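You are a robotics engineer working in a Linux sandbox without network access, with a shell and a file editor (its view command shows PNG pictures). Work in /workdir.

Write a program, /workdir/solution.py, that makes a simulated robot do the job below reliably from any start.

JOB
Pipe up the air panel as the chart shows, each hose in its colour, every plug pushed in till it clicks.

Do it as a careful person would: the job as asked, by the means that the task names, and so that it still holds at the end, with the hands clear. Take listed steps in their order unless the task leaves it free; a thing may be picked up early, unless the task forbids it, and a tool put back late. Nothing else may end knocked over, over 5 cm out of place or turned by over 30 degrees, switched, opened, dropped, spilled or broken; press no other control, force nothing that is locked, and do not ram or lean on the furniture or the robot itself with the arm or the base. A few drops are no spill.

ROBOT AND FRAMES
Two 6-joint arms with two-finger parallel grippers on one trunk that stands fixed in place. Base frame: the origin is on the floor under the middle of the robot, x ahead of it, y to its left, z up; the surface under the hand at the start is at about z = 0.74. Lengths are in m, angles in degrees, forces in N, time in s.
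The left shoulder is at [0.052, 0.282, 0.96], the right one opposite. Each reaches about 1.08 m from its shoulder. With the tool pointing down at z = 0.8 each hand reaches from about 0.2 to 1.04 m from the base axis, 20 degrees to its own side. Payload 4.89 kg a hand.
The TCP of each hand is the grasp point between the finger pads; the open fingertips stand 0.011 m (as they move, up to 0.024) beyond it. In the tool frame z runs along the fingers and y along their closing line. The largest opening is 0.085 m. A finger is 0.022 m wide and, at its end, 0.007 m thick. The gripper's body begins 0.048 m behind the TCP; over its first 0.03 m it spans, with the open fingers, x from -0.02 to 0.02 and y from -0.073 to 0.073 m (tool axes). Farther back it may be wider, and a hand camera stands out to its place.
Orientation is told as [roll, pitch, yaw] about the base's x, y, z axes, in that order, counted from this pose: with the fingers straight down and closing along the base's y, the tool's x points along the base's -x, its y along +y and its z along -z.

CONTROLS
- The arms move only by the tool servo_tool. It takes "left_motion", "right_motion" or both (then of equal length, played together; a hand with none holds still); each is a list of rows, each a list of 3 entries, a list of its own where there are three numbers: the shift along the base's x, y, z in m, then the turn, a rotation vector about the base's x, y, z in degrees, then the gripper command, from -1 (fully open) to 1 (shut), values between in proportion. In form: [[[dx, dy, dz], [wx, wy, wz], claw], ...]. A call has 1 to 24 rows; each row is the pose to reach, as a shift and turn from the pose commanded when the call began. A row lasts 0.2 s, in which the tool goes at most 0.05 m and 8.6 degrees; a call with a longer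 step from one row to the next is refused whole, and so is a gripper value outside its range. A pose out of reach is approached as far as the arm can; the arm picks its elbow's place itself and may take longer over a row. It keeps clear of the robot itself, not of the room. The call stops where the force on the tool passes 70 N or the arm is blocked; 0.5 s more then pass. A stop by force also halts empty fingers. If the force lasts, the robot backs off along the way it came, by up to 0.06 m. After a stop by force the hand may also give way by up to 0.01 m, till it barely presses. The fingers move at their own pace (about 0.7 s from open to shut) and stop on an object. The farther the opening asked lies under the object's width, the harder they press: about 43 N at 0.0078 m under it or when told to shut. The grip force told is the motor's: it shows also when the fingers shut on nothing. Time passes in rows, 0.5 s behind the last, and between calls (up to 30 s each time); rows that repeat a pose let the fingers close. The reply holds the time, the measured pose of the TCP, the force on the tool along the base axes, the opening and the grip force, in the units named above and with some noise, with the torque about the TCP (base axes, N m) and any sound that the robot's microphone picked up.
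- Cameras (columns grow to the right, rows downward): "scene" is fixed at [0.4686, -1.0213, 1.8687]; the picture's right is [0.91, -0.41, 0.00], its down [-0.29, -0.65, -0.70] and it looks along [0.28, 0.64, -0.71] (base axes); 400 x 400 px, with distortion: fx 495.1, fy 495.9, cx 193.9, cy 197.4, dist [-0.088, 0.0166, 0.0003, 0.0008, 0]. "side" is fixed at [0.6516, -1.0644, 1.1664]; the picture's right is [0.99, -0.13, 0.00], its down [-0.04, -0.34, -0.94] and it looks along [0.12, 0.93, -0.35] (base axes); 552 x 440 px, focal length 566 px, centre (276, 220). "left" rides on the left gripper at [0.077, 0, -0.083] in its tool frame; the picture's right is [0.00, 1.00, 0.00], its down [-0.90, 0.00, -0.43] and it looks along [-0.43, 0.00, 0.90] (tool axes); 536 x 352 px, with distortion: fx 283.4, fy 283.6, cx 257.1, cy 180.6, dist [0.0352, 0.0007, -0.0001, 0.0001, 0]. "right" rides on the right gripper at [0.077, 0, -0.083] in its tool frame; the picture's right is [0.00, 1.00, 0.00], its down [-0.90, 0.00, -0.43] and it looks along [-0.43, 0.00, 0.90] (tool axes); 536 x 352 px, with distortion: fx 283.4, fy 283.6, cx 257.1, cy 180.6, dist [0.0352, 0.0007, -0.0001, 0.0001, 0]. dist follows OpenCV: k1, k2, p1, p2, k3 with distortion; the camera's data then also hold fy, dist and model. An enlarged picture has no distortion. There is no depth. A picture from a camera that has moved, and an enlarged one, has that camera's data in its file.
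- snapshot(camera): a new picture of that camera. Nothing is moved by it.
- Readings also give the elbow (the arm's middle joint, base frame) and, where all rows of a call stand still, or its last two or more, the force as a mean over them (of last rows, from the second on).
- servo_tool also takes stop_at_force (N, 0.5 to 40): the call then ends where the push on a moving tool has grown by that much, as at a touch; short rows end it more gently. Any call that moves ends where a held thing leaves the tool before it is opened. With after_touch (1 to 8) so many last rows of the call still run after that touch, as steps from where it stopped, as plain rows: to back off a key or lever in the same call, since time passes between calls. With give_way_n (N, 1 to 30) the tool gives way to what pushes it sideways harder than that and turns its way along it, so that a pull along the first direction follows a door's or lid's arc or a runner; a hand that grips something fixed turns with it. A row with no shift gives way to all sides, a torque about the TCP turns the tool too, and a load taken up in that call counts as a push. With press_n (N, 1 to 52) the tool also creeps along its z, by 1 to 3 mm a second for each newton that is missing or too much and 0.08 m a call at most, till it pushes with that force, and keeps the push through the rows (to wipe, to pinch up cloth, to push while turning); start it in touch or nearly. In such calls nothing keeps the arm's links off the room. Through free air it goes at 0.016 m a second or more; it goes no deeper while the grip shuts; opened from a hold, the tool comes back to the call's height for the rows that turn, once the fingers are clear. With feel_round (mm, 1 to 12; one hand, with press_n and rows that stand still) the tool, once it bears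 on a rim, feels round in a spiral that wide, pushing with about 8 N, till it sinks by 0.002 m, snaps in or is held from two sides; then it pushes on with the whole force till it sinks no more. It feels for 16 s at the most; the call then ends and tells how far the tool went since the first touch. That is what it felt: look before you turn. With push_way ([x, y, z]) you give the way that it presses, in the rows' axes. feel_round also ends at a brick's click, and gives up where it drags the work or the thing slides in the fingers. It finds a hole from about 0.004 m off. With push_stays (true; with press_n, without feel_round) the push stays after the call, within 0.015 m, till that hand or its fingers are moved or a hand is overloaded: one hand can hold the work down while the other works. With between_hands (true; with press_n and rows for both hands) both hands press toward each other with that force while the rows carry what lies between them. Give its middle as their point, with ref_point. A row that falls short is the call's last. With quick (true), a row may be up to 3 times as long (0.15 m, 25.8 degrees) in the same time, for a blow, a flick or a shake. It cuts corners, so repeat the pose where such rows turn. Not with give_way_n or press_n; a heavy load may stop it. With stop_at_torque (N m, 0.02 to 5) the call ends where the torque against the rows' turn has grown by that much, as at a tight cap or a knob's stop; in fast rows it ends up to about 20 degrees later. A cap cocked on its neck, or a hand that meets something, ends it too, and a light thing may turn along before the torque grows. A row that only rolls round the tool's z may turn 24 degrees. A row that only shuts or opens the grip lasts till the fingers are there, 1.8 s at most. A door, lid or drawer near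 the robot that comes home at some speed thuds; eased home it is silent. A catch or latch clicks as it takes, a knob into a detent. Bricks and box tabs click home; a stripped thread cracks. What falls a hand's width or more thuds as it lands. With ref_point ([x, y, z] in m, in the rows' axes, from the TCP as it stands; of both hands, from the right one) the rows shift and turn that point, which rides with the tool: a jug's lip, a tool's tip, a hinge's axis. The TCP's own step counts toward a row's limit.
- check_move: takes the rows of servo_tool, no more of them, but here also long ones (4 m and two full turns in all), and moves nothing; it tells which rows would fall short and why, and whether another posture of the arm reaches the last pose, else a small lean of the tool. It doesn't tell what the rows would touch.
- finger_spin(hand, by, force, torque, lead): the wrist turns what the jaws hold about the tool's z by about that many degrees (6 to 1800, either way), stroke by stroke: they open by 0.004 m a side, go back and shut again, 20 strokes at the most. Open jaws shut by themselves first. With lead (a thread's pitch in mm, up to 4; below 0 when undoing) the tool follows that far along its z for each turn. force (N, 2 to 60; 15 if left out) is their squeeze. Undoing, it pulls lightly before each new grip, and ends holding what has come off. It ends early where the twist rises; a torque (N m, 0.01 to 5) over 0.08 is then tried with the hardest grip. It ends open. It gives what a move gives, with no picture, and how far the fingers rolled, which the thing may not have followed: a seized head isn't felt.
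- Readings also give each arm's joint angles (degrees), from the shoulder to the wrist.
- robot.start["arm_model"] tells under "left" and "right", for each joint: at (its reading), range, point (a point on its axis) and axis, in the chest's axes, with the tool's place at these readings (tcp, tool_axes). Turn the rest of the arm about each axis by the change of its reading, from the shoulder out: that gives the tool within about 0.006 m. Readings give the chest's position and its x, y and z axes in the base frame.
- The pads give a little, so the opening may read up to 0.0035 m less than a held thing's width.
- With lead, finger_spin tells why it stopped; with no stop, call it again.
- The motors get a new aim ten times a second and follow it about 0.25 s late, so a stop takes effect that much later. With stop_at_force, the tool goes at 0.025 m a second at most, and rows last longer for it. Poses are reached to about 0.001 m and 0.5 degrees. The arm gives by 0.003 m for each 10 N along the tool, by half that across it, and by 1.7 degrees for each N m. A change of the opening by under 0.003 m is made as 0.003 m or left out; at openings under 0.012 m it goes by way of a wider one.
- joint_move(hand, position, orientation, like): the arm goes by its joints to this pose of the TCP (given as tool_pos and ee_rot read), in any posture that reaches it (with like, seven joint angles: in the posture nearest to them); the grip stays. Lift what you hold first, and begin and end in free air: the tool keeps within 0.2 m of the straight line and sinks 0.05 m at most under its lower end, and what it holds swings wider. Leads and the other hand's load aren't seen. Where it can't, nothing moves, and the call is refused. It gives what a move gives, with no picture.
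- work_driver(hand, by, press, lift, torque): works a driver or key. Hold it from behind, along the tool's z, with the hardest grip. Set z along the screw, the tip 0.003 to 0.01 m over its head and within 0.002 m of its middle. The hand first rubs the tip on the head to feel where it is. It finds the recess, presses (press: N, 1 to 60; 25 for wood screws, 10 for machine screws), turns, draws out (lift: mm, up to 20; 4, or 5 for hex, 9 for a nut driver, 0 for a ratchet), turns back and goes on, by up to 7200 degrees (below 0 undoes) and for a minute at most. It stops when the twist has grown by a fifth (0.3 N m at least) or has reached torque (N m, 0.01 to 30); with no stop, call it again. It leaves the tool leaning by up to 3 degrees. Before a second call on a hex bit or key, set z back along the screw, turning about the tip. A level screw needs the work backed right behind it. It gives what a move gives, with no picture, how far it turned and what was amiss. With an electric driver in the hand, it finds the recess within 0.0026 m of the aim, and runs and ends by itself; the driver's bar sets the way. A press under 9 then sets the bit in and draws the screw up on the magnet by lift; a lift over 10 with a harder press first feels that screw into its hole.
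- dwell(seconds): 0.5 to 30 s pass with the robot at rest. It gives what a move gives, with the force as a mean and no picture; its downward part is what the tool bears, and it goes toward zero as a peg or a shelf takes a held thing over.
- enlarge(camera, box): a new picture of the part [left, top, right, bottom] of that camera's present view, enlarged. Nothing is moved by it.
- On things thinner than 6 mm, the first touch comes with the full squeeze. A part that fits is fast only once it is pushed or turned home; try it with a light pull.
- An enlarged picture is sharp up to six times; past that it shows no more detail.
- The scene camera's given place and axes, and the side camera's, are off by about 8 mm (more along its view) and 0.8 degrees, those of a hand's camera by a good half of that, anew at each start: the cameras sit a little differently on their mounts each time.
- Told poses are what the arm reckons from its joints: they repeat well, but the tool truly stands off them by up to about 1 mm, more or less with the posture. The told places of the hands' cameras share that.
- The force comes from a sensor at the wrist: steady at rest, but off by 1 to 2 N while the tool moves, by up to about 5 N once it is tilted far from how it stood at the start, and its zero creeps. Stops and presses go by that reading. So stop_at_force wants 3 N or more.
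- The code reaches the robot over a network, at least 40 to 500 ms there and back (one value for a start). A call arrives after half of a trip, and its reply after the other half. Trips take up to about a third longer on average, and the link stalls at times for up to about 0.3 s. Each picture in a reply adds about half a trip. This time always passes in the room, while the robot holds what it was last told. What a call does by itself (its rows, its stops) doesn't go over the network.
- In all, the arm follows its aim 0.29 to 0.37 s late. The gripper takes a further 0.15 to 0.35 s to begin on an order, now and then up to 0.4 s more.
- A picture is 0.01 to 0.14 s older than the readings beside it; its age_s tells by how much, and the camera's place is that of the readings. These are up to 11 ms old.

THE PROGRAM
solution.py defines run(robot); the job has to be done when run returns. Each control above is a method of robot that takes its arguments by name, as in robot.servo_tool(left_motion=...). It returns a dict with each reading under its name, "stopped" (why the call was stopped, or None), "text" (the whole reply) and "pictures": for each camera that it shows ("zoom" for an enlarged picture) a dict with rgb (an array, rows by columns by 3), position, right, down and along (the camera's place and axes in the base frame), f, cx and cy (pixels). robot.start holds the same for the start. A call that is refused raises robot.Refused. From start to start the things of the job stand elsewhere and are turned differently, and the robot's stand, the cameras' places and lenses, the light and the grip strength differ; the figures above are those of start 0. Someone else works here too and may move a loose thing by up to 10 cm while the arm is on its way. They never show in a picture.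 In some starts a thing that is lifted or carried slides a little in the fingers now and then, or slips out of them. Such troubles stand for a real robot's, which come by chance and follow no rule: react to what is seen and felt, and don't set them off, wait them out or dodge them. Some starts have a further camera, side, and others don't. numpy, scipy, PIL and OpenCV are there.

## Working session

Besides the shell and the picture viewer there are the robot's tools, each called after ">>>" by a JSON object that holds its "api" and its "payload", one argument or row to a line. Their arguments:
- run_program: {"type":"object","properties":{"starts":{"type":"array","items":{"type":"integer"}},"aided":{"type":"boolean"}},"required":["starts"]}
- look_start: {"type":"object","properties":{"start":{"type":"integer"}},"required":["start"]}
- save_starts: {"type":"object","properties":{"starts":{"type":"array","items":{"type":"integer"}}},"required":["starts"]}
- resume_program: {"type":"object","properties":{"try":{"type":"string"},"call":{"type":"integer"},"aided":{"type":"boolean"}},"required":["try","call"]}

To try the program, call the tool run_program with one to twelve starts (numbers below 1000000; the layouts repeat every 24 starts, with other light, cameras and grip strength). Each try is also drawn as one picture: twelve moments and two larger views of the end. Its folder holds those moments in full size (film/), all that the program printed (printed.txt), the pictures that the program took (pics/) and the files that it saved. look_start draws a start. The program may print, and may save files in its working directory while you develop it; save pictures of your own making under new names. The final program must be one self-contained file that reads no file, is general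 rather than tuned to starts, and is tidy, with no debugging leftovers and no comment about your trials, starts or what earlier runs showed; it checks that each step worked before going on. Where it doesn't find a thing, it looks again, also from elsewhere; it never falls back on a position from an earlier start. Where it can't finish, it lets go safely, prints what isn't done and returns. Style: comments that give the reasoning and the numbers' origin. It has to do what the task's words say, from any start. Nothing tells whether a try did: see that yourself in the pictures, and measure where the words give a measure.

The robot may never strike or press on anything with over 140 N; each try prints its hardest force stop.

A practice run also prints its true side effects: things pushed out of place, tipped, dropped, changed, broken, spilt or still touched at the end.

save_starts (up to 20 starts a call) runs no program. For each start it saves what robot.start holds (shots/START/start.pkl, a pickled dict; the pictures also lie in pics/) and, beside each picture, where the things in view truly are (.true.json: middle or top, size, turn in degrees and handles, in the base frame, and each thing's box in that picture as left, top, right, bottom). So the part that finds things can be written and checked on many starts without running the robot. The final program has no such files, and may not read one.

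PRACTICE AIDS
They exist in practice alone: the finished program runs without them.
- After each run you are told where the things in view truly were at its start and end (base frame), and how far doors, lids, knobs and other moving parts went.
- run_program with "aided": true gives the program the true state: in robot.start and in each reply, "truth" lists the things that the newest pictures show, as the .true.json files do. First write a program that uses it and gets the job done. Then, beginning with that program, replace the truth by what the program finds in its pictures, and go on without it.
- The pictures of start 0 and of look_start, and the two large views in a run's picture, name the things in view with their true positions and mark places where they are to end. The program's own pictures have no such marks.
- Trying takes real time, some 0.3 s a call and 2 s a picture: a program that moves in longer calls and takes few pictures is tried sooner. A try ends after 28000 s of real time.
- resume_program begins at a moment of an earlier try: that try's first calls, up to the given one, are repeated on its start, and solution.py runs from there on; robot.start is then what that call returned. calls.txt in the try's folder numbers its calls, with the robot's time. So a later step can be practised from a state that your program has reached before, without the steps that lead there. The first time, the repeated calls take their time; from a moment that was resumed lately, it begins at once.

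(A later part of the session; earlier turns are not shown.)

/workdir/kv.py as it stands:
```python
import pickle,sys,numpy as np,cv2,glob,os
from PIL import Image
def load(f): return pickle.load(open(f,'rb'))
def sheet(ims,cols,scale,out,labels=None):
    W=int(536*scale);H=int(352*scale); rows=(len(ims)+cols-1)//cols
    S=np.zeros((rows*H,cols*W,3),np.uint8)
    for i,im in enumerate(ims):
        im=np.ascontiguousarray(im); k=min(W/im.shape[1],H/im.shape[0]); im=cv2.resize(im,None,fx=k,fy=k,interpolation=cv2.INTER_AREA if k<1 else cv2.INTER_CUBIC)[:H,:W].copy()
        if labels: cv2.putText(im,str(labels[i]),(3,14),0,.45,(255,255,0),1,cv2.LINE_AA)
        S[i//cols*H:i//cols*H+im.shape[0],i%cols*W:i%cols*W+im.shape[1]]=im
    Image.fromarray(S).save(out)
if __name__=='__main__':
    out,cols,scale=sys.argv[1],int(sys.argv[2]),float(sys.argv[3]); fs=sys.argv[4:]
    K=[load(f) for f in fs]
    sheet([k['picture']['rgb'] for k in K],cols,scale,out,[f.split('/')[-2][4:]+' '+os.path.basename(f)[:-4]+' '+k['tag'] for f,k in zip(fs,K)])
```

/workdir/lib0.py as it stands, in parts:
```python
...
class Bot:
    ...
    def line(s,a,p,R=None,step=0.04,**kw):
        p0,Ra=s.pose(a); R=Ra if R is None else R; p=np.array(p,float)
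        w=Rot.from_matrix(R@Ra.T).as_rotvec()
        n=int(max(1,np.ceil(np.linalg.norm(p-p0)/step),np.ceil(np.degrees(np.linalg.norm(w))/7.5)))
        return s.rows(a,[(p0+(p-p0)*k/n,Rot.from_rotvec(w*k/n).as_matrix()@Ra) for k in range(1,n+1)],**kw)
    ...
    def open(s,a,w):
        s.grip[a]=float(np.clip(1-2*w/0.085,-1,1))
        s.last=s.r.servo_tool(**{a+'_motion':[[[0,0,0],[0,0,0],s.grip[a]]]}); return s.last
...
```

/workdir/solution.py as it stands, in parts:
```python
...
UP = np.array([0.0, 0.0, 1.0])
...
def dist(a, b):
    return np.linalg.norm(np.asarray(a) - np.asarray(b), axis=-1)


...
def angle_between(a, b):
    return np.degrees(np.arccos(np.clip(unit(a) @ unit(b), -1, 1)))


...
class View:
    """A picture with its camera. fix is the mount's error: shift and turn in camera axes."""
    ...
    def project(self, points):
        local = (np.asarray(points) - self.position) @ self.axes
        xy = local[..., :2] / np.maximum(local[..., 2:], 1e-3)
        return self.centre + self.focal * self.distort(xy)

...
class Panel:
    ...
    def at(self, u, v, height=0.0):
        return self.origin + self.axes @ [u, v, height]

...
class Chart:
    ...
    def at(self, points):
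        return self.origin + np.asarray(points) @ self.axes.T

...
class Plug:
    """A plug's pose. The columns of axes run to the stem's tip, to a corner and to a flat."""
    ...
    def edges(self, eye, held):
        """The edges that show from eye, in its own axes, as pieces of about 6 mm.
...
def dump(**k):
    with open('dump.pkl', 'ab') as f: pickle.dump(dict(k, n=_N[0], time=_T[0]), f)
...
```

View /workdir/runs/011_start0/film.png

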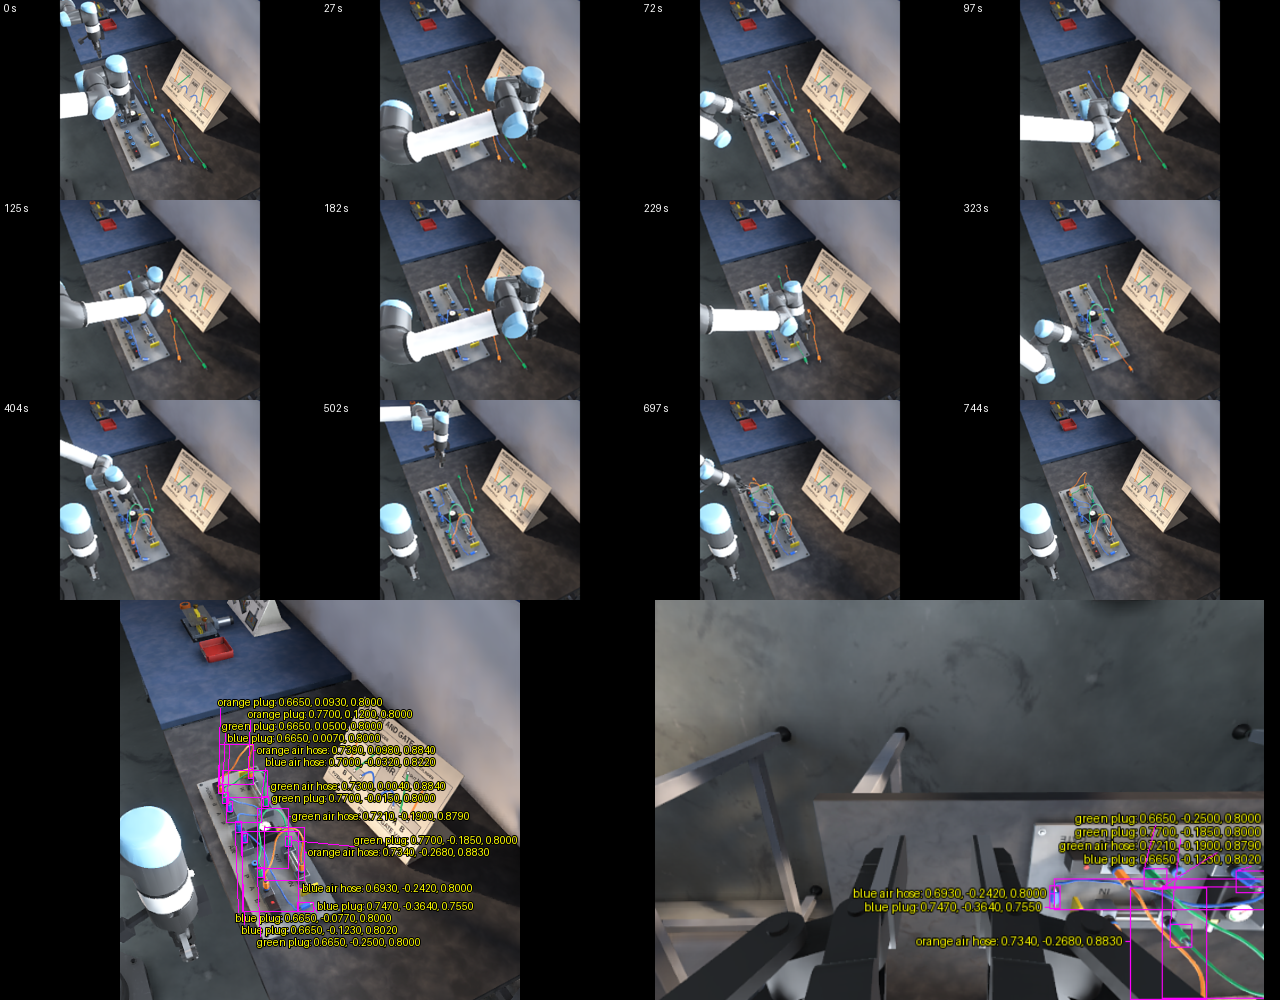

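```bash
cd /workdir; cat > sh.sh <<'E'
#!/bin/sh
# sh.sh run cols scale n n n ...
r=$1; c=$2; s=$3; shift; shift; shift; f=""
for n in "$@"; do f="$f $(ls runs/$r/k$(printf %03d $n).pkl)"; done
python3 kv.py tmp/m.png $c $s $f
E
chmod +x sh.sh; ./sh.sh 011_start0 4 0.8 9 10 11 12 13 15 16 17 18 23 35 36 37 38 42 43
```

```text
(no output)
```

View /workdir/tmp/m.png

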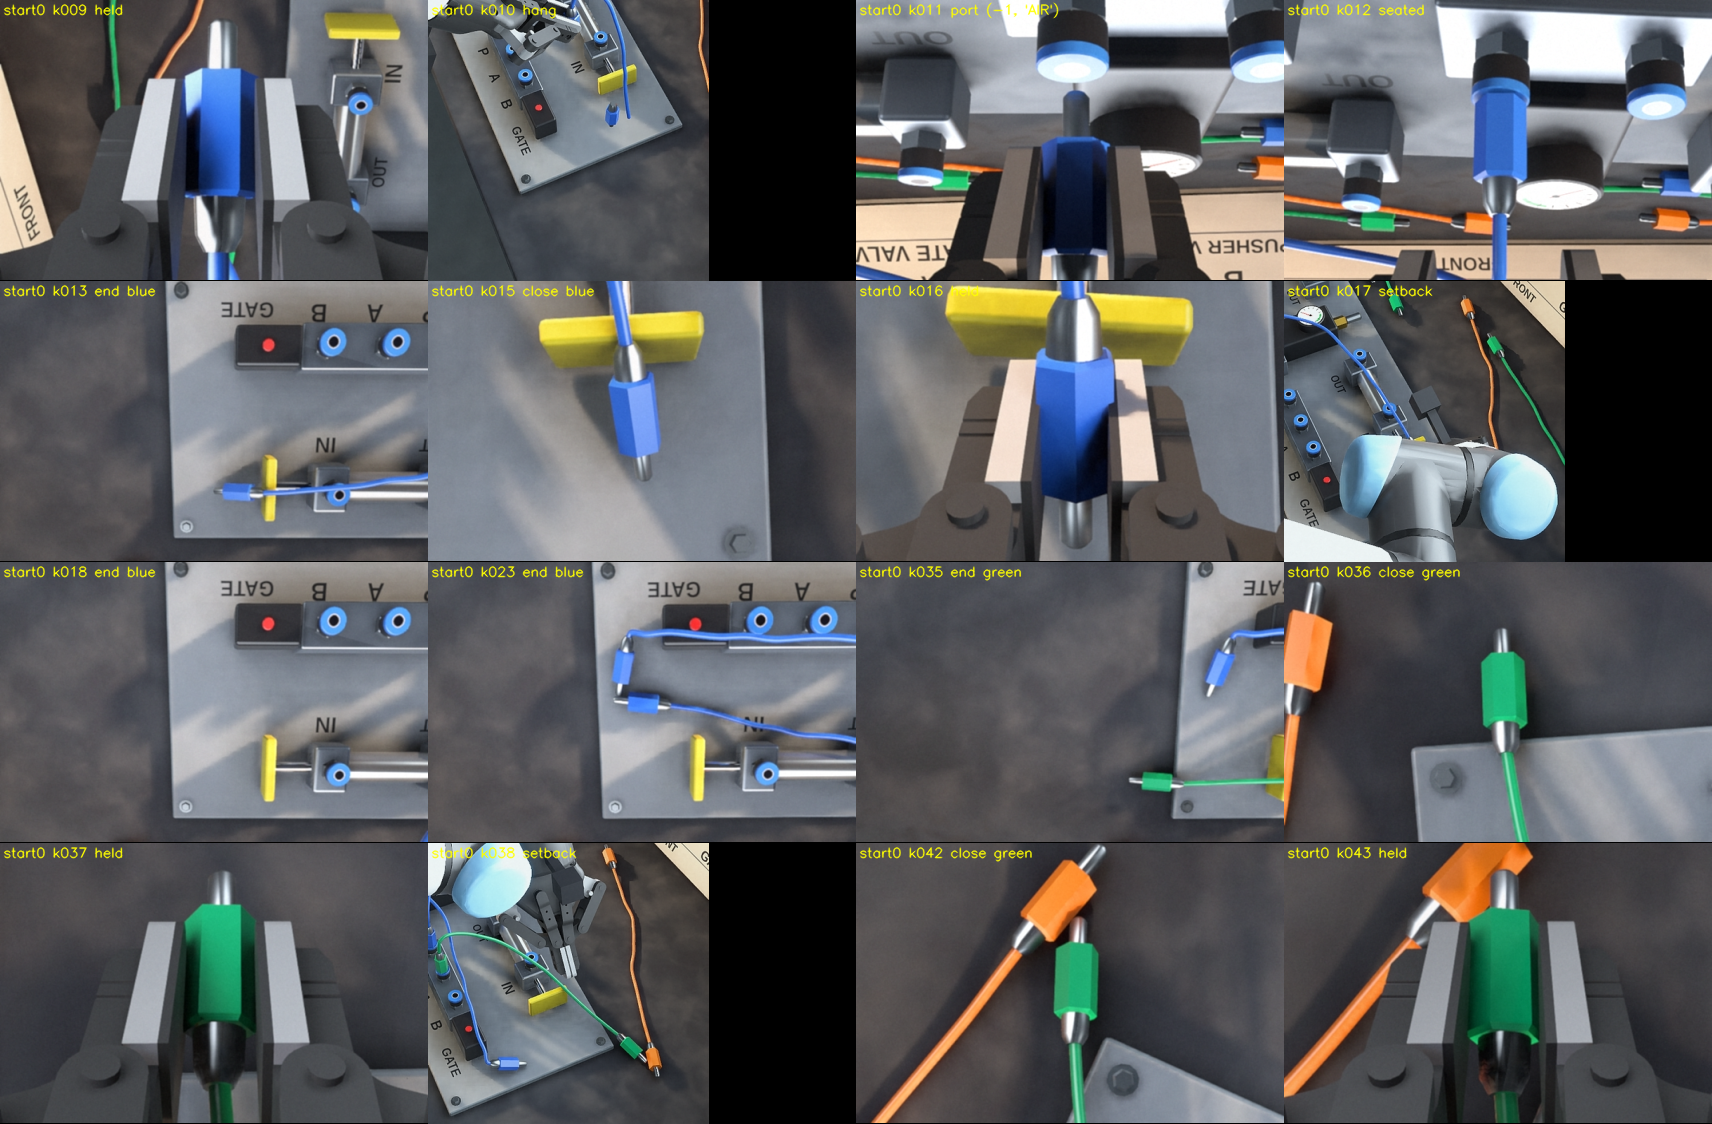

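```bash
cd /workdir; cat > tr.py <<'E'
import sys,glob,numpy as np
from kv import *
d=sys.argv[1]; c=np.array(eval(sys.argv[2])); last=None
for f in sorted(glob.glob(f'runs/{d}/k*.pkl')):
    k=load(f)
    for t in k['truth'] or []:
        if 'plug' in t['name'] and np.linalg.norm(np.array(t['centre'])-c)<.012:
            s=(t['centre'],t['tilt'],t['yaw'])
            if s!=last: print(f[-8:-4],k['time'],k['tag'],s); last=s
E
python3 tr.py 011_start0 [.665,-.123,.8]; python3 tr.py 011_start2 [.665,-.073,.8]; grep -v "   [rl] n=" runs/011_start0/log.txt | cut -c1-200 | tail -n +131 | grep -v "option\|pic\|scan\|approach"
```

```text
k012 72.1 seated ([0.665, -0.123, 0.8], 2, -179.0)
k018 112.5 end blue ([0.665, -0.124, 0.802], 3, 173.0)
k025 162.2 held ([0.665, -0.124, 0.802], 2, 173.0)
k065 415.3 held ([0.665, -0.122, 0.802], 2, 174.0)
k066 425.9 hang ([0.665, -0.123, 0.802], 1, 174.0)
k012 65.8 seated ([0.665, -0.073, 0.8], 0, -179.0)
k019 116.1 end blue ([0.665, -0.073, 0.803], 2, 173.0)
[310.5] measure 0 0.75 [1.0573 0.3423 0.816 ] [-0.6974 -2.203   0.5779]
[310.5] ring [ 0.5068 -0.2056 -0.5806] 0.62
[314.1] probe -3.915085894301562e-05 [-0.0692  0.5521  0.0392] [ 0.7 -0.4  1. ]
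[322.7] felt 0.005359317516088091 [-0.3001  0.3011 -5.3593]
[324.4] push 24 0.011358177329240049
[335.7] grasp [ 0.7869 -0.4789  0.7462] -86.73775050057345 moved [-0.0002 -0.0005 -0.    ] 0.0 0 -45 0.025 True
[340.5] down [ 0.0005 -0.0003  0.0006]
[343.2] measure 0 0.85 [-0.8737 -0.3275  0.4385] [ 2.6213  0.8644 -0.8451]
[350.5] measure 0 0.75 [ 1.2341 -0.4654  0.2526] [ 0.371  -0.3908  0.5501]
[350.5] ring [-0.9261  0.5653 -0.1808] 0.92
[354.2] probe 0.0034325351579519436 [-0.755  -0.1947 -3.4325] [0.4 0.5 7.2]
[360.9] felt 0.006581062173798946 [-0.4467  0.4321 -6.5811]
[362.6] push 24 0.011580789799660152
[389.4] cal 26 [-0.0044 -0.0018 -0.001   0.0035  0.0004  0.0071] [ 0.6643 -0.0986  0.7402] -0.059974402976387606 0.00014990124498343753
[389.4] cal 26 [-0.0044 -0.0018 -0.001   0.0034  0.0005  0.0071] [ 0.6643 -0.0986  0.7402] -0.05736584596236834 0.00015143670529530807
[404.3] grasp [ 0.8336 -0.066   0.7467] -0.9368568380561724 moved [-0.0003 -0.0002  0.0001] 1.12 10 -33 0.02893967255918945 True
[409.4] down [-0.0002 -0.0004  0.0004]
[415.3] measure 0 0.71 [0.4313 1.188  0.5285] [ 1.8817  5.5362 -3.1276]
[432.4] measure 0 0.57 [-1.0071 -0.4437  3.9285] [-1.7576 -0.3391  0.098 ]
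[432.4] measure 15 0.71 [ 0.0319 -0.6495  3.147 ] [  0.1551 -11.8742   6.6684]
[432.4] ring [ 0.5666  0.1661 -0.9125] 0.85
[435.6] measure 0 0.57 [-0.27    0.9325  1.6591] [-2.7111  3.0152 -0.0587]
[435.6] measure 15 0.86 [-1.8461 -1.9568 -2.0884] [ 0.4704 -7.3491  7.3676]
[435.6] ring [-0.2689 -0.3302 -0.4838] 0.58
[435.6] SETBACK the plug has slid so that it can't be pushed home
[463.5] grasp [0.6901 0.306  0.7467] 170.1645349916666 moved [-0.      0.0004 -0.    ] 0.0 0 -45 0.025 True
[468.2] down [-0.0001  0.0001 -0.    ]
[473.4] measure 0 0.7 [-0.9015 -1.6594  3.1042] [12.247   1.4348 -1.648 ]
[483.8] measure 0 0.75 [ 0.592   0.2987 -1.3888] [11.8644 -1.8554  2.2337]
[483.8] ring [ 0.7315 -0.2307 -0.88  ] 0.58
[487.6] probe 0.0007788419429335391 [-0.1804 -0.4258 -0.7788] [-3.5  1.2  0. ]
[493.4] felt 0.006575256216719061 [ 0.2934 -0.4326 -6.5753]
[495.0] push 24 0.011685702204553783
[508.4] grasp [0.7261 0.1722 0.7527] 113.55321262209671 moved [-0.0003 -0.0007  0.0001] 3.9 20 0 0.03230387275160468 False
[514.6] down [-0.0001  0.      0.    ]
[537.6] grasp [0.7182 0.1744 0.7527] 100.00016482131699 moved [-0.0008 -0.0021  0.0001] 1.2 -10 -40 0.02393967255918945 True
[546.5] down [ 0.0002 -0.0002  0.0006]
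[549.1] measure 0 1.0 [ 1.8165 -0.6844  1.6348] [ 2.2577 -0.8309  0.8716]
[556.9] measure 0 0.7 [-0.8007  0.2995 -0.0157] [ 4.2482 -5.3763  0.3589]
[556.9] ring [ 0.1147  0.4432 -0.412 ] 0.77
[559.2] measure 0 0.75 [-0.1975 -0.0931 -0.9914] [-0.2034  1.5042 -0.3162]
[559.2] ring [-1.9834  0.2291 -0.1008] 0.81
[563.2] probe 0.004380286588650195 [ 0.2751 -0.6407 -4.3803] [ 0.7 -1.1 -0.2]
[564.9] push 24 0.008600915136643295
[566.5] push 34 0.013044827325441322
[580.0] grasp [0.9071 0.2355 0.7467] 82.3691916330453 moved [ 0.0008 -0.0003  0.    ] 0.0 0 -45 0.025 True
[585.0] down [ 0.0008 -0.0003  0.0014]
[590.2] measure 0 0.75 [-0.834  -0.7698 -0.0134] [0.0363 3.6187 0.0792]
[604.2] measure 0 0.85 [-0.8525 -0.4827 -2.03  ] [ 1.254  -6.1157 -0.1253]
[604.2] ring [-0.4647 -0.2155 -0.2643] 0.88
[606.8] measure 0 0.9 [-0.1605  0.0148  0.1861] [-0.1664  0.3976 -0.1397]
[606.8] ring [-0.8083 -0.1313 -0.0548] 0.88
[610.5] probe 0.0033618360181562057 [-0.1245 -0.3789 -3.3618] [-1.1 -0.7  4.9]
[620.1] felt 0.007414296756271477 [ 0.1361 -0.5859 -7.4143]
[621.7] push 24 0.012555816513978968
[633.0] grasp [0.7803 0.2531 0.7467] 98.78793902492383 moved [-0.0005  0.0011 -0.    ] 0.0 0 -45 0.025 True
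[638.7] down [ 0.0003  0.0008 -0.0005]
[641.5] measure 0 0.9 [-2.809  -0.6922  5.3652] [ 1.6917 19.2755 -0.2527]
[648.5] measure 0 0.65 [-1.0501 -0.0965  1.0982] [-1.3191 -0.7781 -0.0454]
[648.5] ring [-0.3832  0.8309 -0.2636] 0.85
[652.1] probe -3.429743535454666e-05 [-1.0675 -0.1399  0.0343] [0.5 0.5 0.2]
[659.6] felt 0.0062281052311857765 [-1.1263 -0.0471 -6.2281]
[661.3] push 24 0.01132810523118577
[673.5] grasp [0.9948 0.3185 0.7467] 77.09916761814019 moved [ 0.0012 -0.0003  0.    ] 0.4 -10 -45 0.02893967255918945 True
[678.4] down [-0.0005  0.     -0.0003]
[683.4] measure 0 0.9 [-0.7191 -0.1769  1.8142] [1.4494 1.2753 2.8694]
[698.0] measure 0 0.8 [-1.2368 -1.3118 -2.878 ] [-0.6118 -3.1058 -1.447 ]
[698.0] ring [-0.8028 -0.1724 -0.2305] 0.85
[700.1] measure 0 0.85 [-0.1911  0.3957  0.7328] [ 0.4795  2.0768 -0.1285]
[700.1] ring [ 0.2577 -0.2322 -0.2142] 0.81
[703.7] probe 0.0039000042443023686 [-0.7863  0.153  -3.9   ] [-1.4 -0.1  5.8]
[705.5] push 24 0.01220379274858785
[715.9] grasp [0.7452 0.2926 0.7467] 113.52833925849727 moved [ 0.0002 -0.0003 -0.0001] 0.0 0 -45 0.025 True
[720.8] down [-0.0001  0.0002 -0.0002]
[723.5] measure 0 0.9 [-0.9088 -1.0161  0.8431] [3.0329 1.7622 0.2196]
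[731.0] measure 0 0.85 [-0.7706  0.0587  0.9675] [-5.5214  0.0835 -0.4421]
[731.0] ring [-0.7634  0.6762 -0.3856] 0.85
[734.9] probe 0.005010440045064679 [-0.108   0.1611 -5.0104] [ 1.2 -0.1 -3.6]
[736.7] push 24 0.011517489064651998
```

```bash
cd /workdir; awk '/^\[(8[2-9]|9[0-9]|10[0-9]|11[0-2])\./' runs/011_start0/log.txt | grep " n=" | cut -c1-200;  awk '/^\[(5[5-9]|6[0-9]|7[0-2])\./' runs/011_start0/log.txt | grep " n=" | cut -c1-260; grep -v "   [rl] n=" runs/011_start2/log.txt | cut -c1-170 | grep  "measure\|ring\|probe\|felt\|push\|SETB\|NOT\|port" | head -120
```

```text
[82.5]    r n=16  p=[0.7703, -0.4262, 0.8475] q=[-18, 39, 83, 117, 71, 74] F=[0.4, 0.3, 0.0] w=0.0605  
[84.7]    r n=4  p=[0.7735, -0.3637, 0.8014] q=[-20, 48, 80, 106, 49, 59] F=[0.6, 0.6, 0.7] w=0.0251  
[85.8]    r n=1  p=[0.7732, -0.3638, 0.7874] q=[-20, 49, 80, 108, 49, 59] F=[1.1, 0.6, 0.4] w=0.0251  
[87.3]    r n=1 {'stop_at_force': 5} p=[0.7734, -0.3638, 0.7727] q=[-20, 50, 80, 109, 49, 59] F=[0.7, 0.8, 3.7] w=0.0251  
[88.8]    r n=1  p=[0.7721, -0.364, 0.7727] q=[-20, 50, 80, 109, 49, 59] F=[-0.7, 0.0, 4.5] w=0.0127  
[89.9]    r n=1  p=[0.7731, -0.3636, 0.7912] q=[-20, 48, 80, 107, 49, 59] F=[0.8, 0.9, 0.2] w=0.0127  
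[97.4]    r n=23  p=[0.7417, -0.2972, 0.8833] q=[-7, 36, 81, 108, 72, -24] F=[0.0, 0.1, 0.2] w=0.0127  
[103.0]    r n=23  p=[0.7165, -0.3651, 0.797] q=[-1, 39, 94, 132, 107, -91] F=[-1.5, 7.7, 1.3] w=0.0127  
[105.1]    r n=1 {'stop_at_force': 4} p=[0.7164, -0.3643, 0.7747] q=[-1, 41, 94, 135, 107, -90] F=[-1.1, 7.5, 2.7] w=0.0127  stopped in row 1 (right hand): the force on the tool changed by as much as 
[107.1]    r n=1  p=[0.7169, -0.3642, 0.7742] q=[-1, 41, 94, 134, 107, -90] F=[-0.5, 2.2, 0.6] w=0.0265  
[108.4]    r n=2  p=[0.7159, -0.3669, 0.8137] q=[-1, 37, 93, 131, 107, -91] F=[0.0, 0.0, -0.6] w=0.0265  
[112.5]    r n=16  p=[0.7706, -0.3726, 0.9655] q=[-7, 38, 64, 92, 91, -7] F=[-0.2, 0.1, 0.1] w=0.0853  
[55.0]    r n=1  p=[0.6479, -0.1222, 0.8392] q=[20, 36, 117, 194, 104, 15] F=[0.3, -0.6, 1.5] w=0.0149  
[57.3]    r n=1  p=[0.6485, -0.1231, 0.838] q=[21, 37, 118, 198, 105, 14] F=[0.3, -0.7, 1.1] w=0.0149  
[58.8]    r n=1 {'stop_at_force': 7} p=[0.649, -0.123, 0.8316] q=[20, 38, 118, 199, 105, 14] F=[0.7, -0.6, 1.4] w=0.0149  stopped in row 1 (right hand): the force on the tool changed by as much as was asked; the commanded pose now lies on the row's line, as fa
[67.1]    r n=2 {'press_n': 9, 'push_way': [0, 0, -1], 'feel_round': 4} p=[0.6481, -0.1223, 0.8254] q=[20, 40, 118, 201, 104, 12] F=[-0.8, 0.1, 8.5] w=0.0149  stopped in row 2 (right hand): it sank and bears again, or is held from two sides; the commanded pose
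[68.8]    r n=1 {'stop_at_force': 24} p=[0.6476, -0.1226, 0.8193] q=[21, 40, 118, 202, 105, 12] F=[-2.7, -1.0, -5.0] w=0.0149 snap stopped in row 1 (right hand): the force on the tool changed by as much as was asked; the commanded pose now lies on the row's li
[70.8]    r n=1  p=[0.6477, -0.1226, 0.8194] q=[21, 40, 118, 202, 105, 12] F=[0.2, -0.6, 1.4] w=0.0265  
[72.1]    r n=2  p=[0.6199, -0.1218, 0.87] q=[22, 32, 122, 197, 105, 13] F=[0.6, -0.1, 1.2] w=0.0265  
[43.4] measure 0 0.85 [-0.0417  0.5975 -0.046 ] [-2.5761 -0.7209 -0.0262]
[56.7]    pic k011 port (-1, 'AIR')
[56.7] measure 0 0.9 [ 0.6704 -1.1882 -1.5239] [ 1.9236 -0.886   0.8648]
[56.7] ring [ 0.3449 -0.2209 -0.3664] 0.73
[60.8] probe 0.004879597814034464 [ 0.0545 -0.0556 -4.8796] [-3.1 -1.1  5.4]
[62.5] push 24 0.016468601751194134
[84.9] measure 0 0.5 [-1.7831  1.0446  2.8129] [  0.3659 -11.9624   1.602 ]
[84.9] measure 15 0.86 [-1.8986  2.0893  2.3207] [11.2977 -9.2241  6.4087]
[99.0]    pic k017 port (-1, 'P')
[99.0] measure 0 0.57 [ 1.1676  0.5437 -1.2717] [ 0.7056 -0.4268  0.736 ]
[99.0] measure 15 0.71 [1.8496 0.7556 2.0443] [ -0.1841 -23.0988   8.5486]
[99.0] ring [-2.5353  0.656  -0.0766] 0.54
[99.0] SETBACK the plug has slid so that it can't be pushed home
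[162.8] measure 0 0.95 [-1.6292  0.9724  0.831 ] [-1.1786  2.6423 -1.8728]
[170.5]    pic k026 port (-1, 'P')
[170.5] measure 0 0.8 [ 1.6383 -0.4499 -1.0721] [ 3.1478 -3.5087 -0.0614]
[170.5] ring [-1.3951  0.5055  0.1405] 0.88
[174.7] probe 0.005296102169664141 [ 0.1613  0.1782 -5.2961] [ 0.5  2.5 -1.5]
[176.4] push 24 0.013859435209645499
[199.2] measure 0 0.95 [ 0.4077  0.8803 -2.0646] [-0.4824 -1.4764  1.4866]
[212.6]    pic k032 port (-1, 'A')
[212.6] measure 0 0.85 [ 0.0485 -1.0858 -0.3552] [ 2.1849 -0.9441 -0.6047]
[212.6] ring [ 0.329  -0.3026 -0.1436] 0.81
[216.6] probe 0.003007724179751481 [-0.2319 -0.3432 -3.0077] [-4.1  0.3  6.4]
[233.7] felt 0.009345783938448649 [ 1.696  -0.0091 -9.3458]
[235.3] push 24 0.01430404943867536
[254.3] measure 0 0.9 [-0.6124  1.0163  0.7849] [1.2991 4.2594 0.8994]
[262.2]    pic k037 port (-1, 'OUT')
[262.2] measure 0 0.85 [ 1.9145 -0.6987 -0.1495] [-5.2744 -0.149  -0.5678]
[262.2] ring [-1.4755  0.7434  0.4688] 0.88
[266.1] probe 0.005671980439382773 [ 0.2406 -0.0226 -5.672 ] [1.9 0.5 4. ]
[267.8] push 24 0.015198212885062512
[291.6] measure 0 0.8 [-0.4772  0.8854 -0.0166] [-2.9204 -2.3679  0.36  ]
[306.1]    pic k043 port (-1, 'B')
[306.1] measure 0 0.8 [ 0.7047 -1.6183 -0.6666] [ 1.0227 -0.6932 -0.8414]
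[306.1] ring [-0.0553 -0.2274 -0.0279] 0.88
[309.8] probe 0.0039526221819856655 [ 0.0642  0.7992 -3.9526] [-4.   1.   8.1]
[311.6] push 24 0.017832533848493815
[331.6] measure 0 0.85 [-0.1906  1.4212  0.1984] [ 1.3611 -0.4259 -0.5462]
[339.1]    pic k048 port (-1, 'IN')
[339.1] measure 0 0.75 [ 1.9955 -0.6824 -0.4482] [26.9197 -3.5098  0.3415]
[339.1] ring [-0.4056  0.4033 -0.4158] 0.96
[343.0] probe 0.0009587007229234779 [-0.0241  0.0347 -0.9587] [ 1.7  0.4 -0.5]
[351.6] felt 0.007318357444363155 [ 0.5117 -0.1371 -7.3184]
[353.3] push 24 0.012411788001883473
[418.2] SETBACK the plug is no longer where it was
[460.2] SETBACK the plug is no longer where it was
[493.2] SETBACK no plug was found that could be taken
[534.1] SETBACK the plug is no longer where it was
[579.3] SETBACK the plug is no longer where it was
[628.8] SETBACK the fingers shut to 0.0000 m, which is no plug
[661.8] SETBACK no plug was found that could be taken
[707.9] SETBACK the fingers shut to 0.0000 m, which is no plug
[739.7] SETBACK no plug was found that could be taken
[786.6] SETBACK the fingers shut to 0.0000 m, which is no plug
[809.6] measure 0 0.85 [-0.7573 -1.4858 -1.0557] [ 2.0116  3.0396 -0.0061]
[822.7]    pic k146 port (1, 'A')
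[822.7] measure 0 0.85 [ 1.125   1.1541 -2.8834] [-3.3326 -4.4369 -0.2963]
[822.7] ring [-0.2503  0.1208 -0.0055] 0.88
[825.4]    pic k147 port (1, 'A')
[825.4] measure 0 0.6 [ 0.5265  0.0227 -1.8716] [  0.2424 -10.7225  -0.333 ]
[825.4] measure 15 0.6 [ 0.8528 -0.1086  0.3804] [  0.1657 -18.202   -0.8076]
[825.4] measure -15 0.5 [ 3.4768 -0.0863  1.7702] [ 1.203  -4.4943  0.0157]
[825.4] measure 30 0.45 [ 4.211  -0.0066  1.5978] [  1.2896 -39.0643  -1.7008]
[825.4] measure -30 0.6 [ 5.5643  0.5334 -6.3969] [ 2.7459 37.0892  2.7092]
[825.4] ring [-0.6373  0.1479  0.0315] 0.85
[829.4]    pic k148 port (1, 'A')
[829.4] measure 0 0.7 [-0.3288 -0.0285 -0.1614] [-1.1547  4.2275 -0.0559]
[829.4] ring [-1.2242 -0.0717  0.1491] 0.81
[833.5] probe 0.0036912752303260854 [ 0.137   0.6063 -3.6913] [ 1.6 -3.9  4.4]
[835.3] push 24 0.017872535799343003
[836.5] push 34 0.02436769494492652
[856.2] measure 0 0.8 [-1.4685 -1.7459  3.4122] [-3.614  19.8449  1.6958]
[863.2]    pic k153 port (1, 'OUT')
[863.2] measure 0 0.75 [ 0.1118  0.1966 -0.7527] [-0.0307 -1.369  -0.1703]
[863.2] ring [-0.3053 -0.3367  0.1325] 0.92
[867.1] probe 0.0032244122000913977 [-0.0509  0.118  -3.2244] [ 0.2 -1.3  4.8]
[874.5] felt 0.007335846263780144 [-0.0291 -0.483  -7.3358]
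[876.2] push 24 0.012632552326431123
[899.9] measure 0 0.75 [ 1.5106 -1.2867  0.5657] [ 0.7161 -0.4178  1.8966]
[914.9]    pic k159 port (1, 'B')
[914.9] measure 0 0.85 [-0.0211  1.1165 -2.0292] [-2.1616 -0.7999 -0.2339]
[914.9] ring [ 0.489   0.0024 -0.6116] 0.88
[919.1] probe 0.0038008657890378217 [ 0.101   0.0887 -3.8009] [ 0.6 -2.6  5.7]
[920.9] push 24 0.018173975249929142
[940.6] measure 0 0.75 [-0.0325 -1.5515  1.0239] [0.6343 2.8195 0.3717]
[948.2]    pic k164 port (1, 'IN')
[948.2] measure 0 0.95 [ 0.2685  0.2217 -1.2005] [-2.7118 -1.7178 -0.4563]
[948.2] ring [-0.659  -0.0393  0.0625] 0.88
[952.1] probe 0.004237112276402 [ 0.0446 -0.0373 -4.2371] [ 2.1 -0.   3.1]
[953.9] push 24 0.017600151886638882
```

```bash
cd /workdir; cat > ev.py <<'E'
import sys,glob,pickle,numpy as np
from solution import *
from kv import *
def dumps(d):
    out=[]
    with open(f'runs/{d}/dump.pkl','rb') as f:
        while True:
            try: out.append(pickle.load(f))
            except EOFError: return out
def true_plug(k,colour,c):
    T=[t for t in k['truth'] or [] if t['name']==colour+' plug']
    return min(T,key=lambda t:dist(t['centre'],c)) if T else None
def draw(v,p,k=1,held=True,im=None):
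    im=cv2.resize(v.rgb,None,fx=k,fy=k,interpolation=cv2.INTER_CUBIC) if im is None else im
    for a,b in v.project(p.at(p.edges(v.position,held))): cv2.line(im,tuple((((a+.5)*k-.5)*16).astype(int)),tuple((((b+.5)*k-.5)*16).astype(int)),(255,0,255),1,cv2.LINE_AA,4)
    return im
if __name__=='__main__':
  ims=[];lab=[]
  for d in sys.argv[1:]:
    for e in dumps(d):
        if e['kind']=='measure':
            k=load(f"runs/{d}/k{e['n']:03d}.pkl"); p=Plug(*e['plug']); c=p.centre+.006*p.axis; t=true_plug(k,p.colour,c)
            if t is None or dist(t['centre'],c)>.02: continue
            v=View(k['picture'],k['fix']); er=(c-t['centre'])@p.axes*1000; tl=angle_between(p.axis,-UP); tt=t['tilt']
            tl=min(tl,180-tl)
            bad=np.linalg.norm(er)>2.2 or abs(tl-tt)>4
            print(d[4:],e['n'],k['tag'][:4],round(e['share'],2),er.round(1),round(tl),tt,k['width'],'BAD' if bad else '')
            if bad: ims.append(draw(v,p)); lab.append(f"{d[4:]} {e['n']}")
  sheet(ims[:12],4,.8,'tmp/m.png',lab)
E
python3 ev.py 011_start0 011_start2;  awk '/^\[(83[0-9])\./' runs/011_start2/log.txt | grep " n=" | cut -c1-230
```

```text
start0 9 held 0.7 [-0.5 -0.4  0.7] 42 46 0.0149 
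start0 11 port 0.75 [-0.2 -1.2  1.8] 3 4 0.0149 
start0 16 held 0.57 [ 8.9 -3.2 -5.8] 62 58 0.0127 BAD
start0 25 held 0.9 [-0.8 -1.3  0.7] 88 90 0.0151 
start0 26 port 0.8 [-0.  -1.   0.3] 3 3 0.0151 
start0 30 held 0.8 [-0.8 -0.9 -0.5] 43 46 0.0149 
start0 32 port 0.65 [ 0.6 -0.6  0.6] 5 5 0.0132 
start0 33 port 0.7 [ 1.2 -1.2 -0.2] 2 1 0.0132 
start0 37 held 0.65 [-2.  -1.   1.1] 71 72 0.0149 BAD
start0 43 held 0.65 [-1.  -0.5  0.4] 76 77 0.0149 
start0 44 port 0.75 [ 0.4 -0.9  0.9] 1 1 0.0149 
start0 65 held 0.71 [ 1.4 -0.7 -1.8] 51 39 0.0127 BAD
start0 67 port 0.71 [2.4 0.4 3.7] 14 12 0.0132 BAD
start0 68 port 0.86 [ 0.9 -1.   2. ] 11 25 0.0127 BAD
start0 72 held 0.7 [-0.3 -0.3  2.8] 43 45 0.0149 BAD
start0 74 port 0.75 [ 0.1 -0.3  1.5] 3 4 0.0132 
start0 82 held 1.0 [1.1 0.2 0.5] 89 90 0.0149 
start0 83 port 0.7 [0.6 0.3 1.4] 5 1 0.0149 BAD
start0 84 port 0.75 [0.8 0.3 0.5] 1 5 0.0149 
start0 88 held 0.75 [ 0.8 -0.1  1.3] 42 45 0.0149 
start0 90 port 0.85 [ 0.2 -1.3  1. ] 7 7 0.0149 
start0 91 port 0.9 [ 0.3 -1.3  0.8] 0 1 0.0149 
start0 95 held 0.9 [-0.7  0.4  1.4] 71 72 0.0149 
start0 96 port 0.65 [-0.7 -0.3  3. ] 1 1 0.0149 BAD
start0 100 held 0.9 [ 0.8 -0.2  1.9] 44 45 0.0151 
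start0 102 port 0.8 [ 0.  -1.   1.5] 4 2 0.0151 
start0 103 port 0.85 [-0.3 -1.   1. ] 2 2 0.0151 
start0 107 held 0.9 [ 0.3 -0.3  1.3] 89 90 0.0149 
start0 108 port 0.85 [ 0.5 -0.4  2.3] 1 2 0.0149 BAD
start2 9 held 0.85 [ 0.7  1.  -0.6] 46 46 0.0148 
start2 11 port 0.9 [ 0.9 -0.2 -0.9] 1 0 0.0148 
start2 16 held 0.86 [ 8.1 -5.  -6.5] 79 55 0.0129 BAD
start2 17 port 0.71 [ 7.4 -4.1 -5.8] 25 155 0.0129 BAD
start2 25 held 0.95 [-0.2  0.4 -1.3] 87 88 0.0152 
start2 26 port 0.8 [ 0.6  0.1 -0.8] 4 1 0.0152 
start2 30 held 0.95 [ 0.6  1.3 -1.1] 46 45 0.0148 
start2 32 port 0.85 [ 0.9  0.4 -0.6] 1 1 0.0148 
start2 36 held 0.9 [-0.7  0.5 -0.9] 86 85 0.0148 
start2 37 port 0.85 [ 1.3  0.3 -0. ] 1 1 0.0148 
start2 144 held 0.85 [-1.5 -0.9  1.5] 42 45 0.0148 BAD
start2 146 port 0.85 [-1.6 -0.  -1.2] 4 4 0.0148 
start2 147 port 0.6 [-0.1 -0.3 -2.1] 11 1 0.0148 BAD
start2 148 port 0.7 [-0.2 -0.4 -2.6] 4 12 0.0148 BAD
start2 152 held 0.8 [-1.1 -2.2  1.8] 70 71 0.0152 BAD
start2 153 port 0.75 [-1.1 -1.9  0.3] 1 1 0.0152 BAD
start2 157 held 0.75 [-0.3 -1.2  0.9] 45 46 0.0152 
start2 159 port 0.85 [-0.7 -0.2 -0.9] 1 1 0.0152 
start2 163 held 0.75 [-1.6 -1.9  1.5] 87 89 0.0148 BAD
start2 164 port 0.95 [-1.2 -1.9  0. ] 2 2 0.0148 BAD
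[832.0]    l n=2  p=[0.6399, 0.0998, 0.8374] q=[24, 42, 118, 210, 109, 16] F=[2.2, -3.7, -0.4] w=0.0148  
[833.5]    l n=1 {'stop_at_force': 7} p=[0.6397, 0.0999, 0.8255] q=[24, 44, 118, 212, 109, 16] F=[1.6, -3.9, 4.4] w=0.0148  
[835.3]    l n=1 {'stop_at_force': 24} p=[0.6402, 0.0995, 0.8108] q=[24, 47, 117, 216, 110, 16] F=[4.0, -2.6, 17.7] w=0.0148  
[836.5]    l n=1 {'stop_at_force': 34} p=[0.6387, 0.0995, 0.8044] q=[24, 48, 117, 216, 109, 16] F=[-0.7, -2.7, 17.3] w=0.0133 snap 
[838.5]    l n=1  p=[0.6386, 0.0996, 0.8044] q=[24, 48, 117, 216, 109, 16] F=[2.3, -3.6, 0.4] w=0.0258  
[839.8]    l n=2  p=[0.6077, 0.0995, 0.8407] q=[26, 40, 122, 212, 110, 17] F=[2.2, -3.7, -0.2] w=0.0258  
```

View /workdir/tmp/m.png

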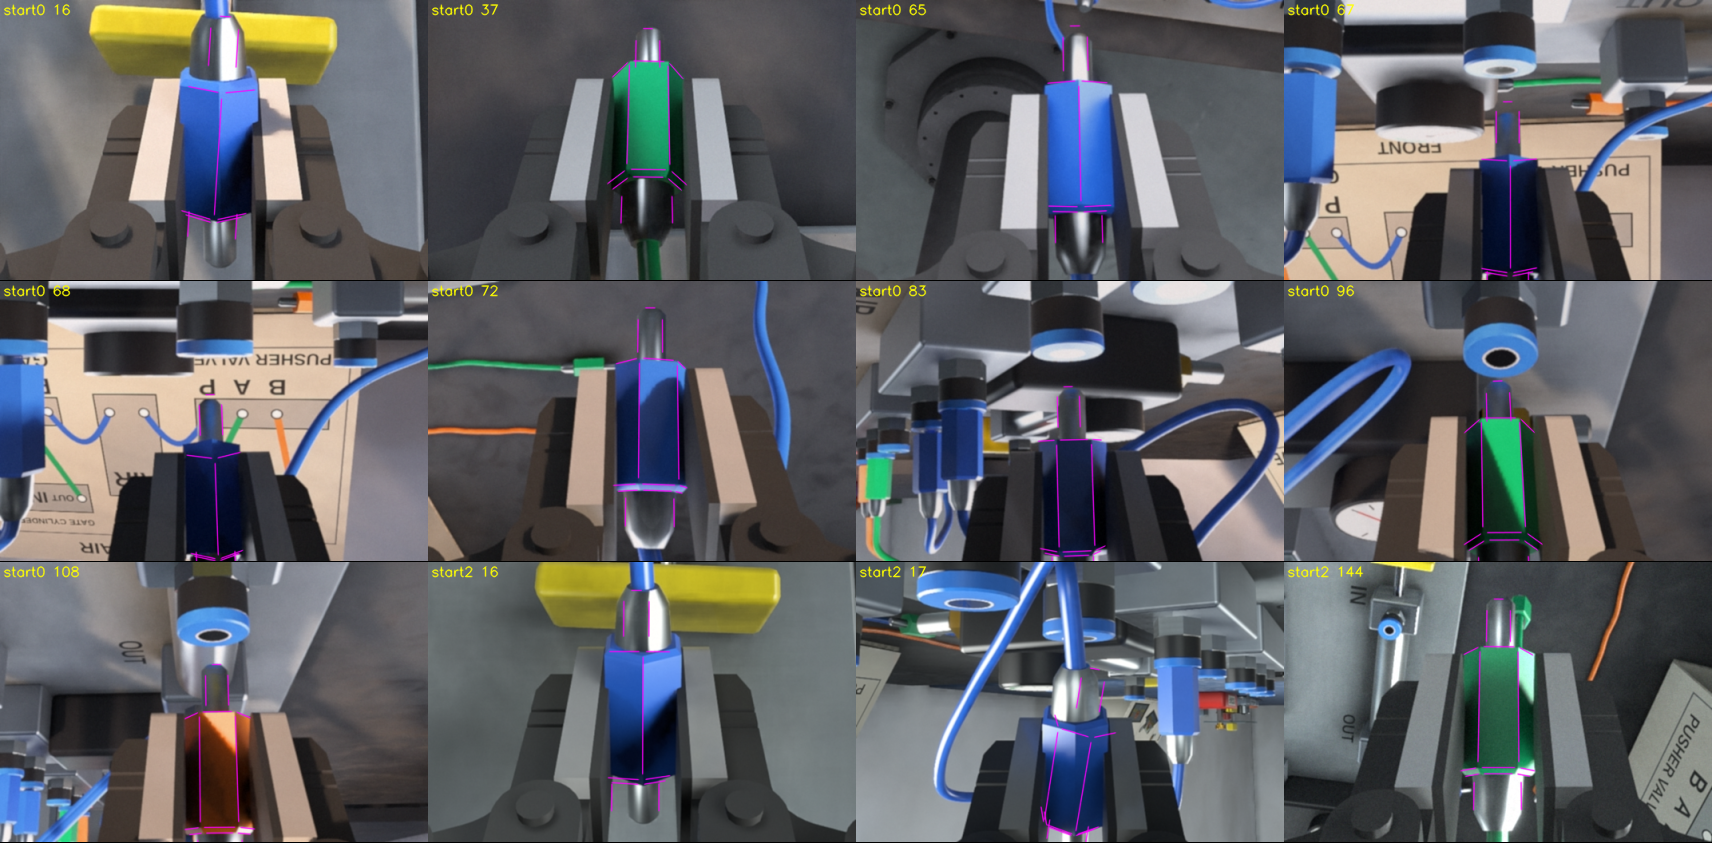

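```bash
cd /workdir; cat > t11.py <<'E'
from ev import *
ims=[]
for d,n in [('011_start0',65),('011_start0',67),('011_start0',32),('011_start2',147),('011_start2',148),('011_start0',83)]:
    e=[e for e in dumps(d) if e['kind']=='measure' and e['n']==n][0]
    k=load(f"runs/{d}/k{n:03d}.pkl"); p=Plug(*e['plug']); v=View(k['picture'],k['fix'])
    print(true_plug(k,p.colour,p.centre), p.axis)
    g=(255*(v.rgb/255.)**.6).astype(np.uint8); x=int(v.project(p.centre)[0])
    im=cv2.resize(g,None,fx=2.6,fy=2.6,interpolation=cv2.INTER_CUBIC)
    a=int(max(0,(x-55)*2.6)); ims.append(im[:,a:a+286])
Image.fromarray(np.hstack(ims)).save('tmp/m.png')
E
python3 t11.py
```

```text
{'name': 'blue plug', 'centre': [0.743, -0.014, 1.087], 'size': [0.013, 0.015, 0.036], 'yaw': -134.0, 'tilt': 39, 'foot_top_z': [1.067, 1.106]} [ 0.7623  0.1225 -0.6355]
{'name': 'blue plug', 'centre': [0.665, -0.076, 0.822], 'size': [0.013, 0.015, 0.036], 'yaw': 30.0, 'tilt': 12, 'foot_top_z': [0.803, 0.842]} [-0.2342  0.01   -0.9721]
{'name': 'green plug', 'centre': [0.664, -0.248, 0.82], 'size': [0.013, 0.015, 0.036], 'yaw': -153.0, 'tilt': 5, 'foot_top_z': [0.801, 0.839]} [-0.079   0.0188 -0.9967]
{'name': 'green plug', 'centre': [0.665, 0.1, 0.821], 'size': [0.013, 0.015, 0.036], 'yaw': 0.0, 'tilt': 1, 'foot_top_z': [0.802, 0.839]} [-0.1826  0.0018 -0.9832]
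{'name': 'green plug', 'centre': [0.665, 0.1, 0.821], 'size': [0.013, 0.015, 0.036], 'yaw': 0.0, 'tilt': 12, 'foot_top_z': [0.802, 0.84]} [ 0.0768  0.0025 -0.997 ]
{'name': 'blue plug', 'centre': [0.665, 0.007, 0.821], 'size': [0.013, 0.015, 0.036], 'yaw': 54.0, 'tilt': 1, 'foot_top_z': [0.803, 0.839]} [-0.0355  0.0877 -0.9955]
```

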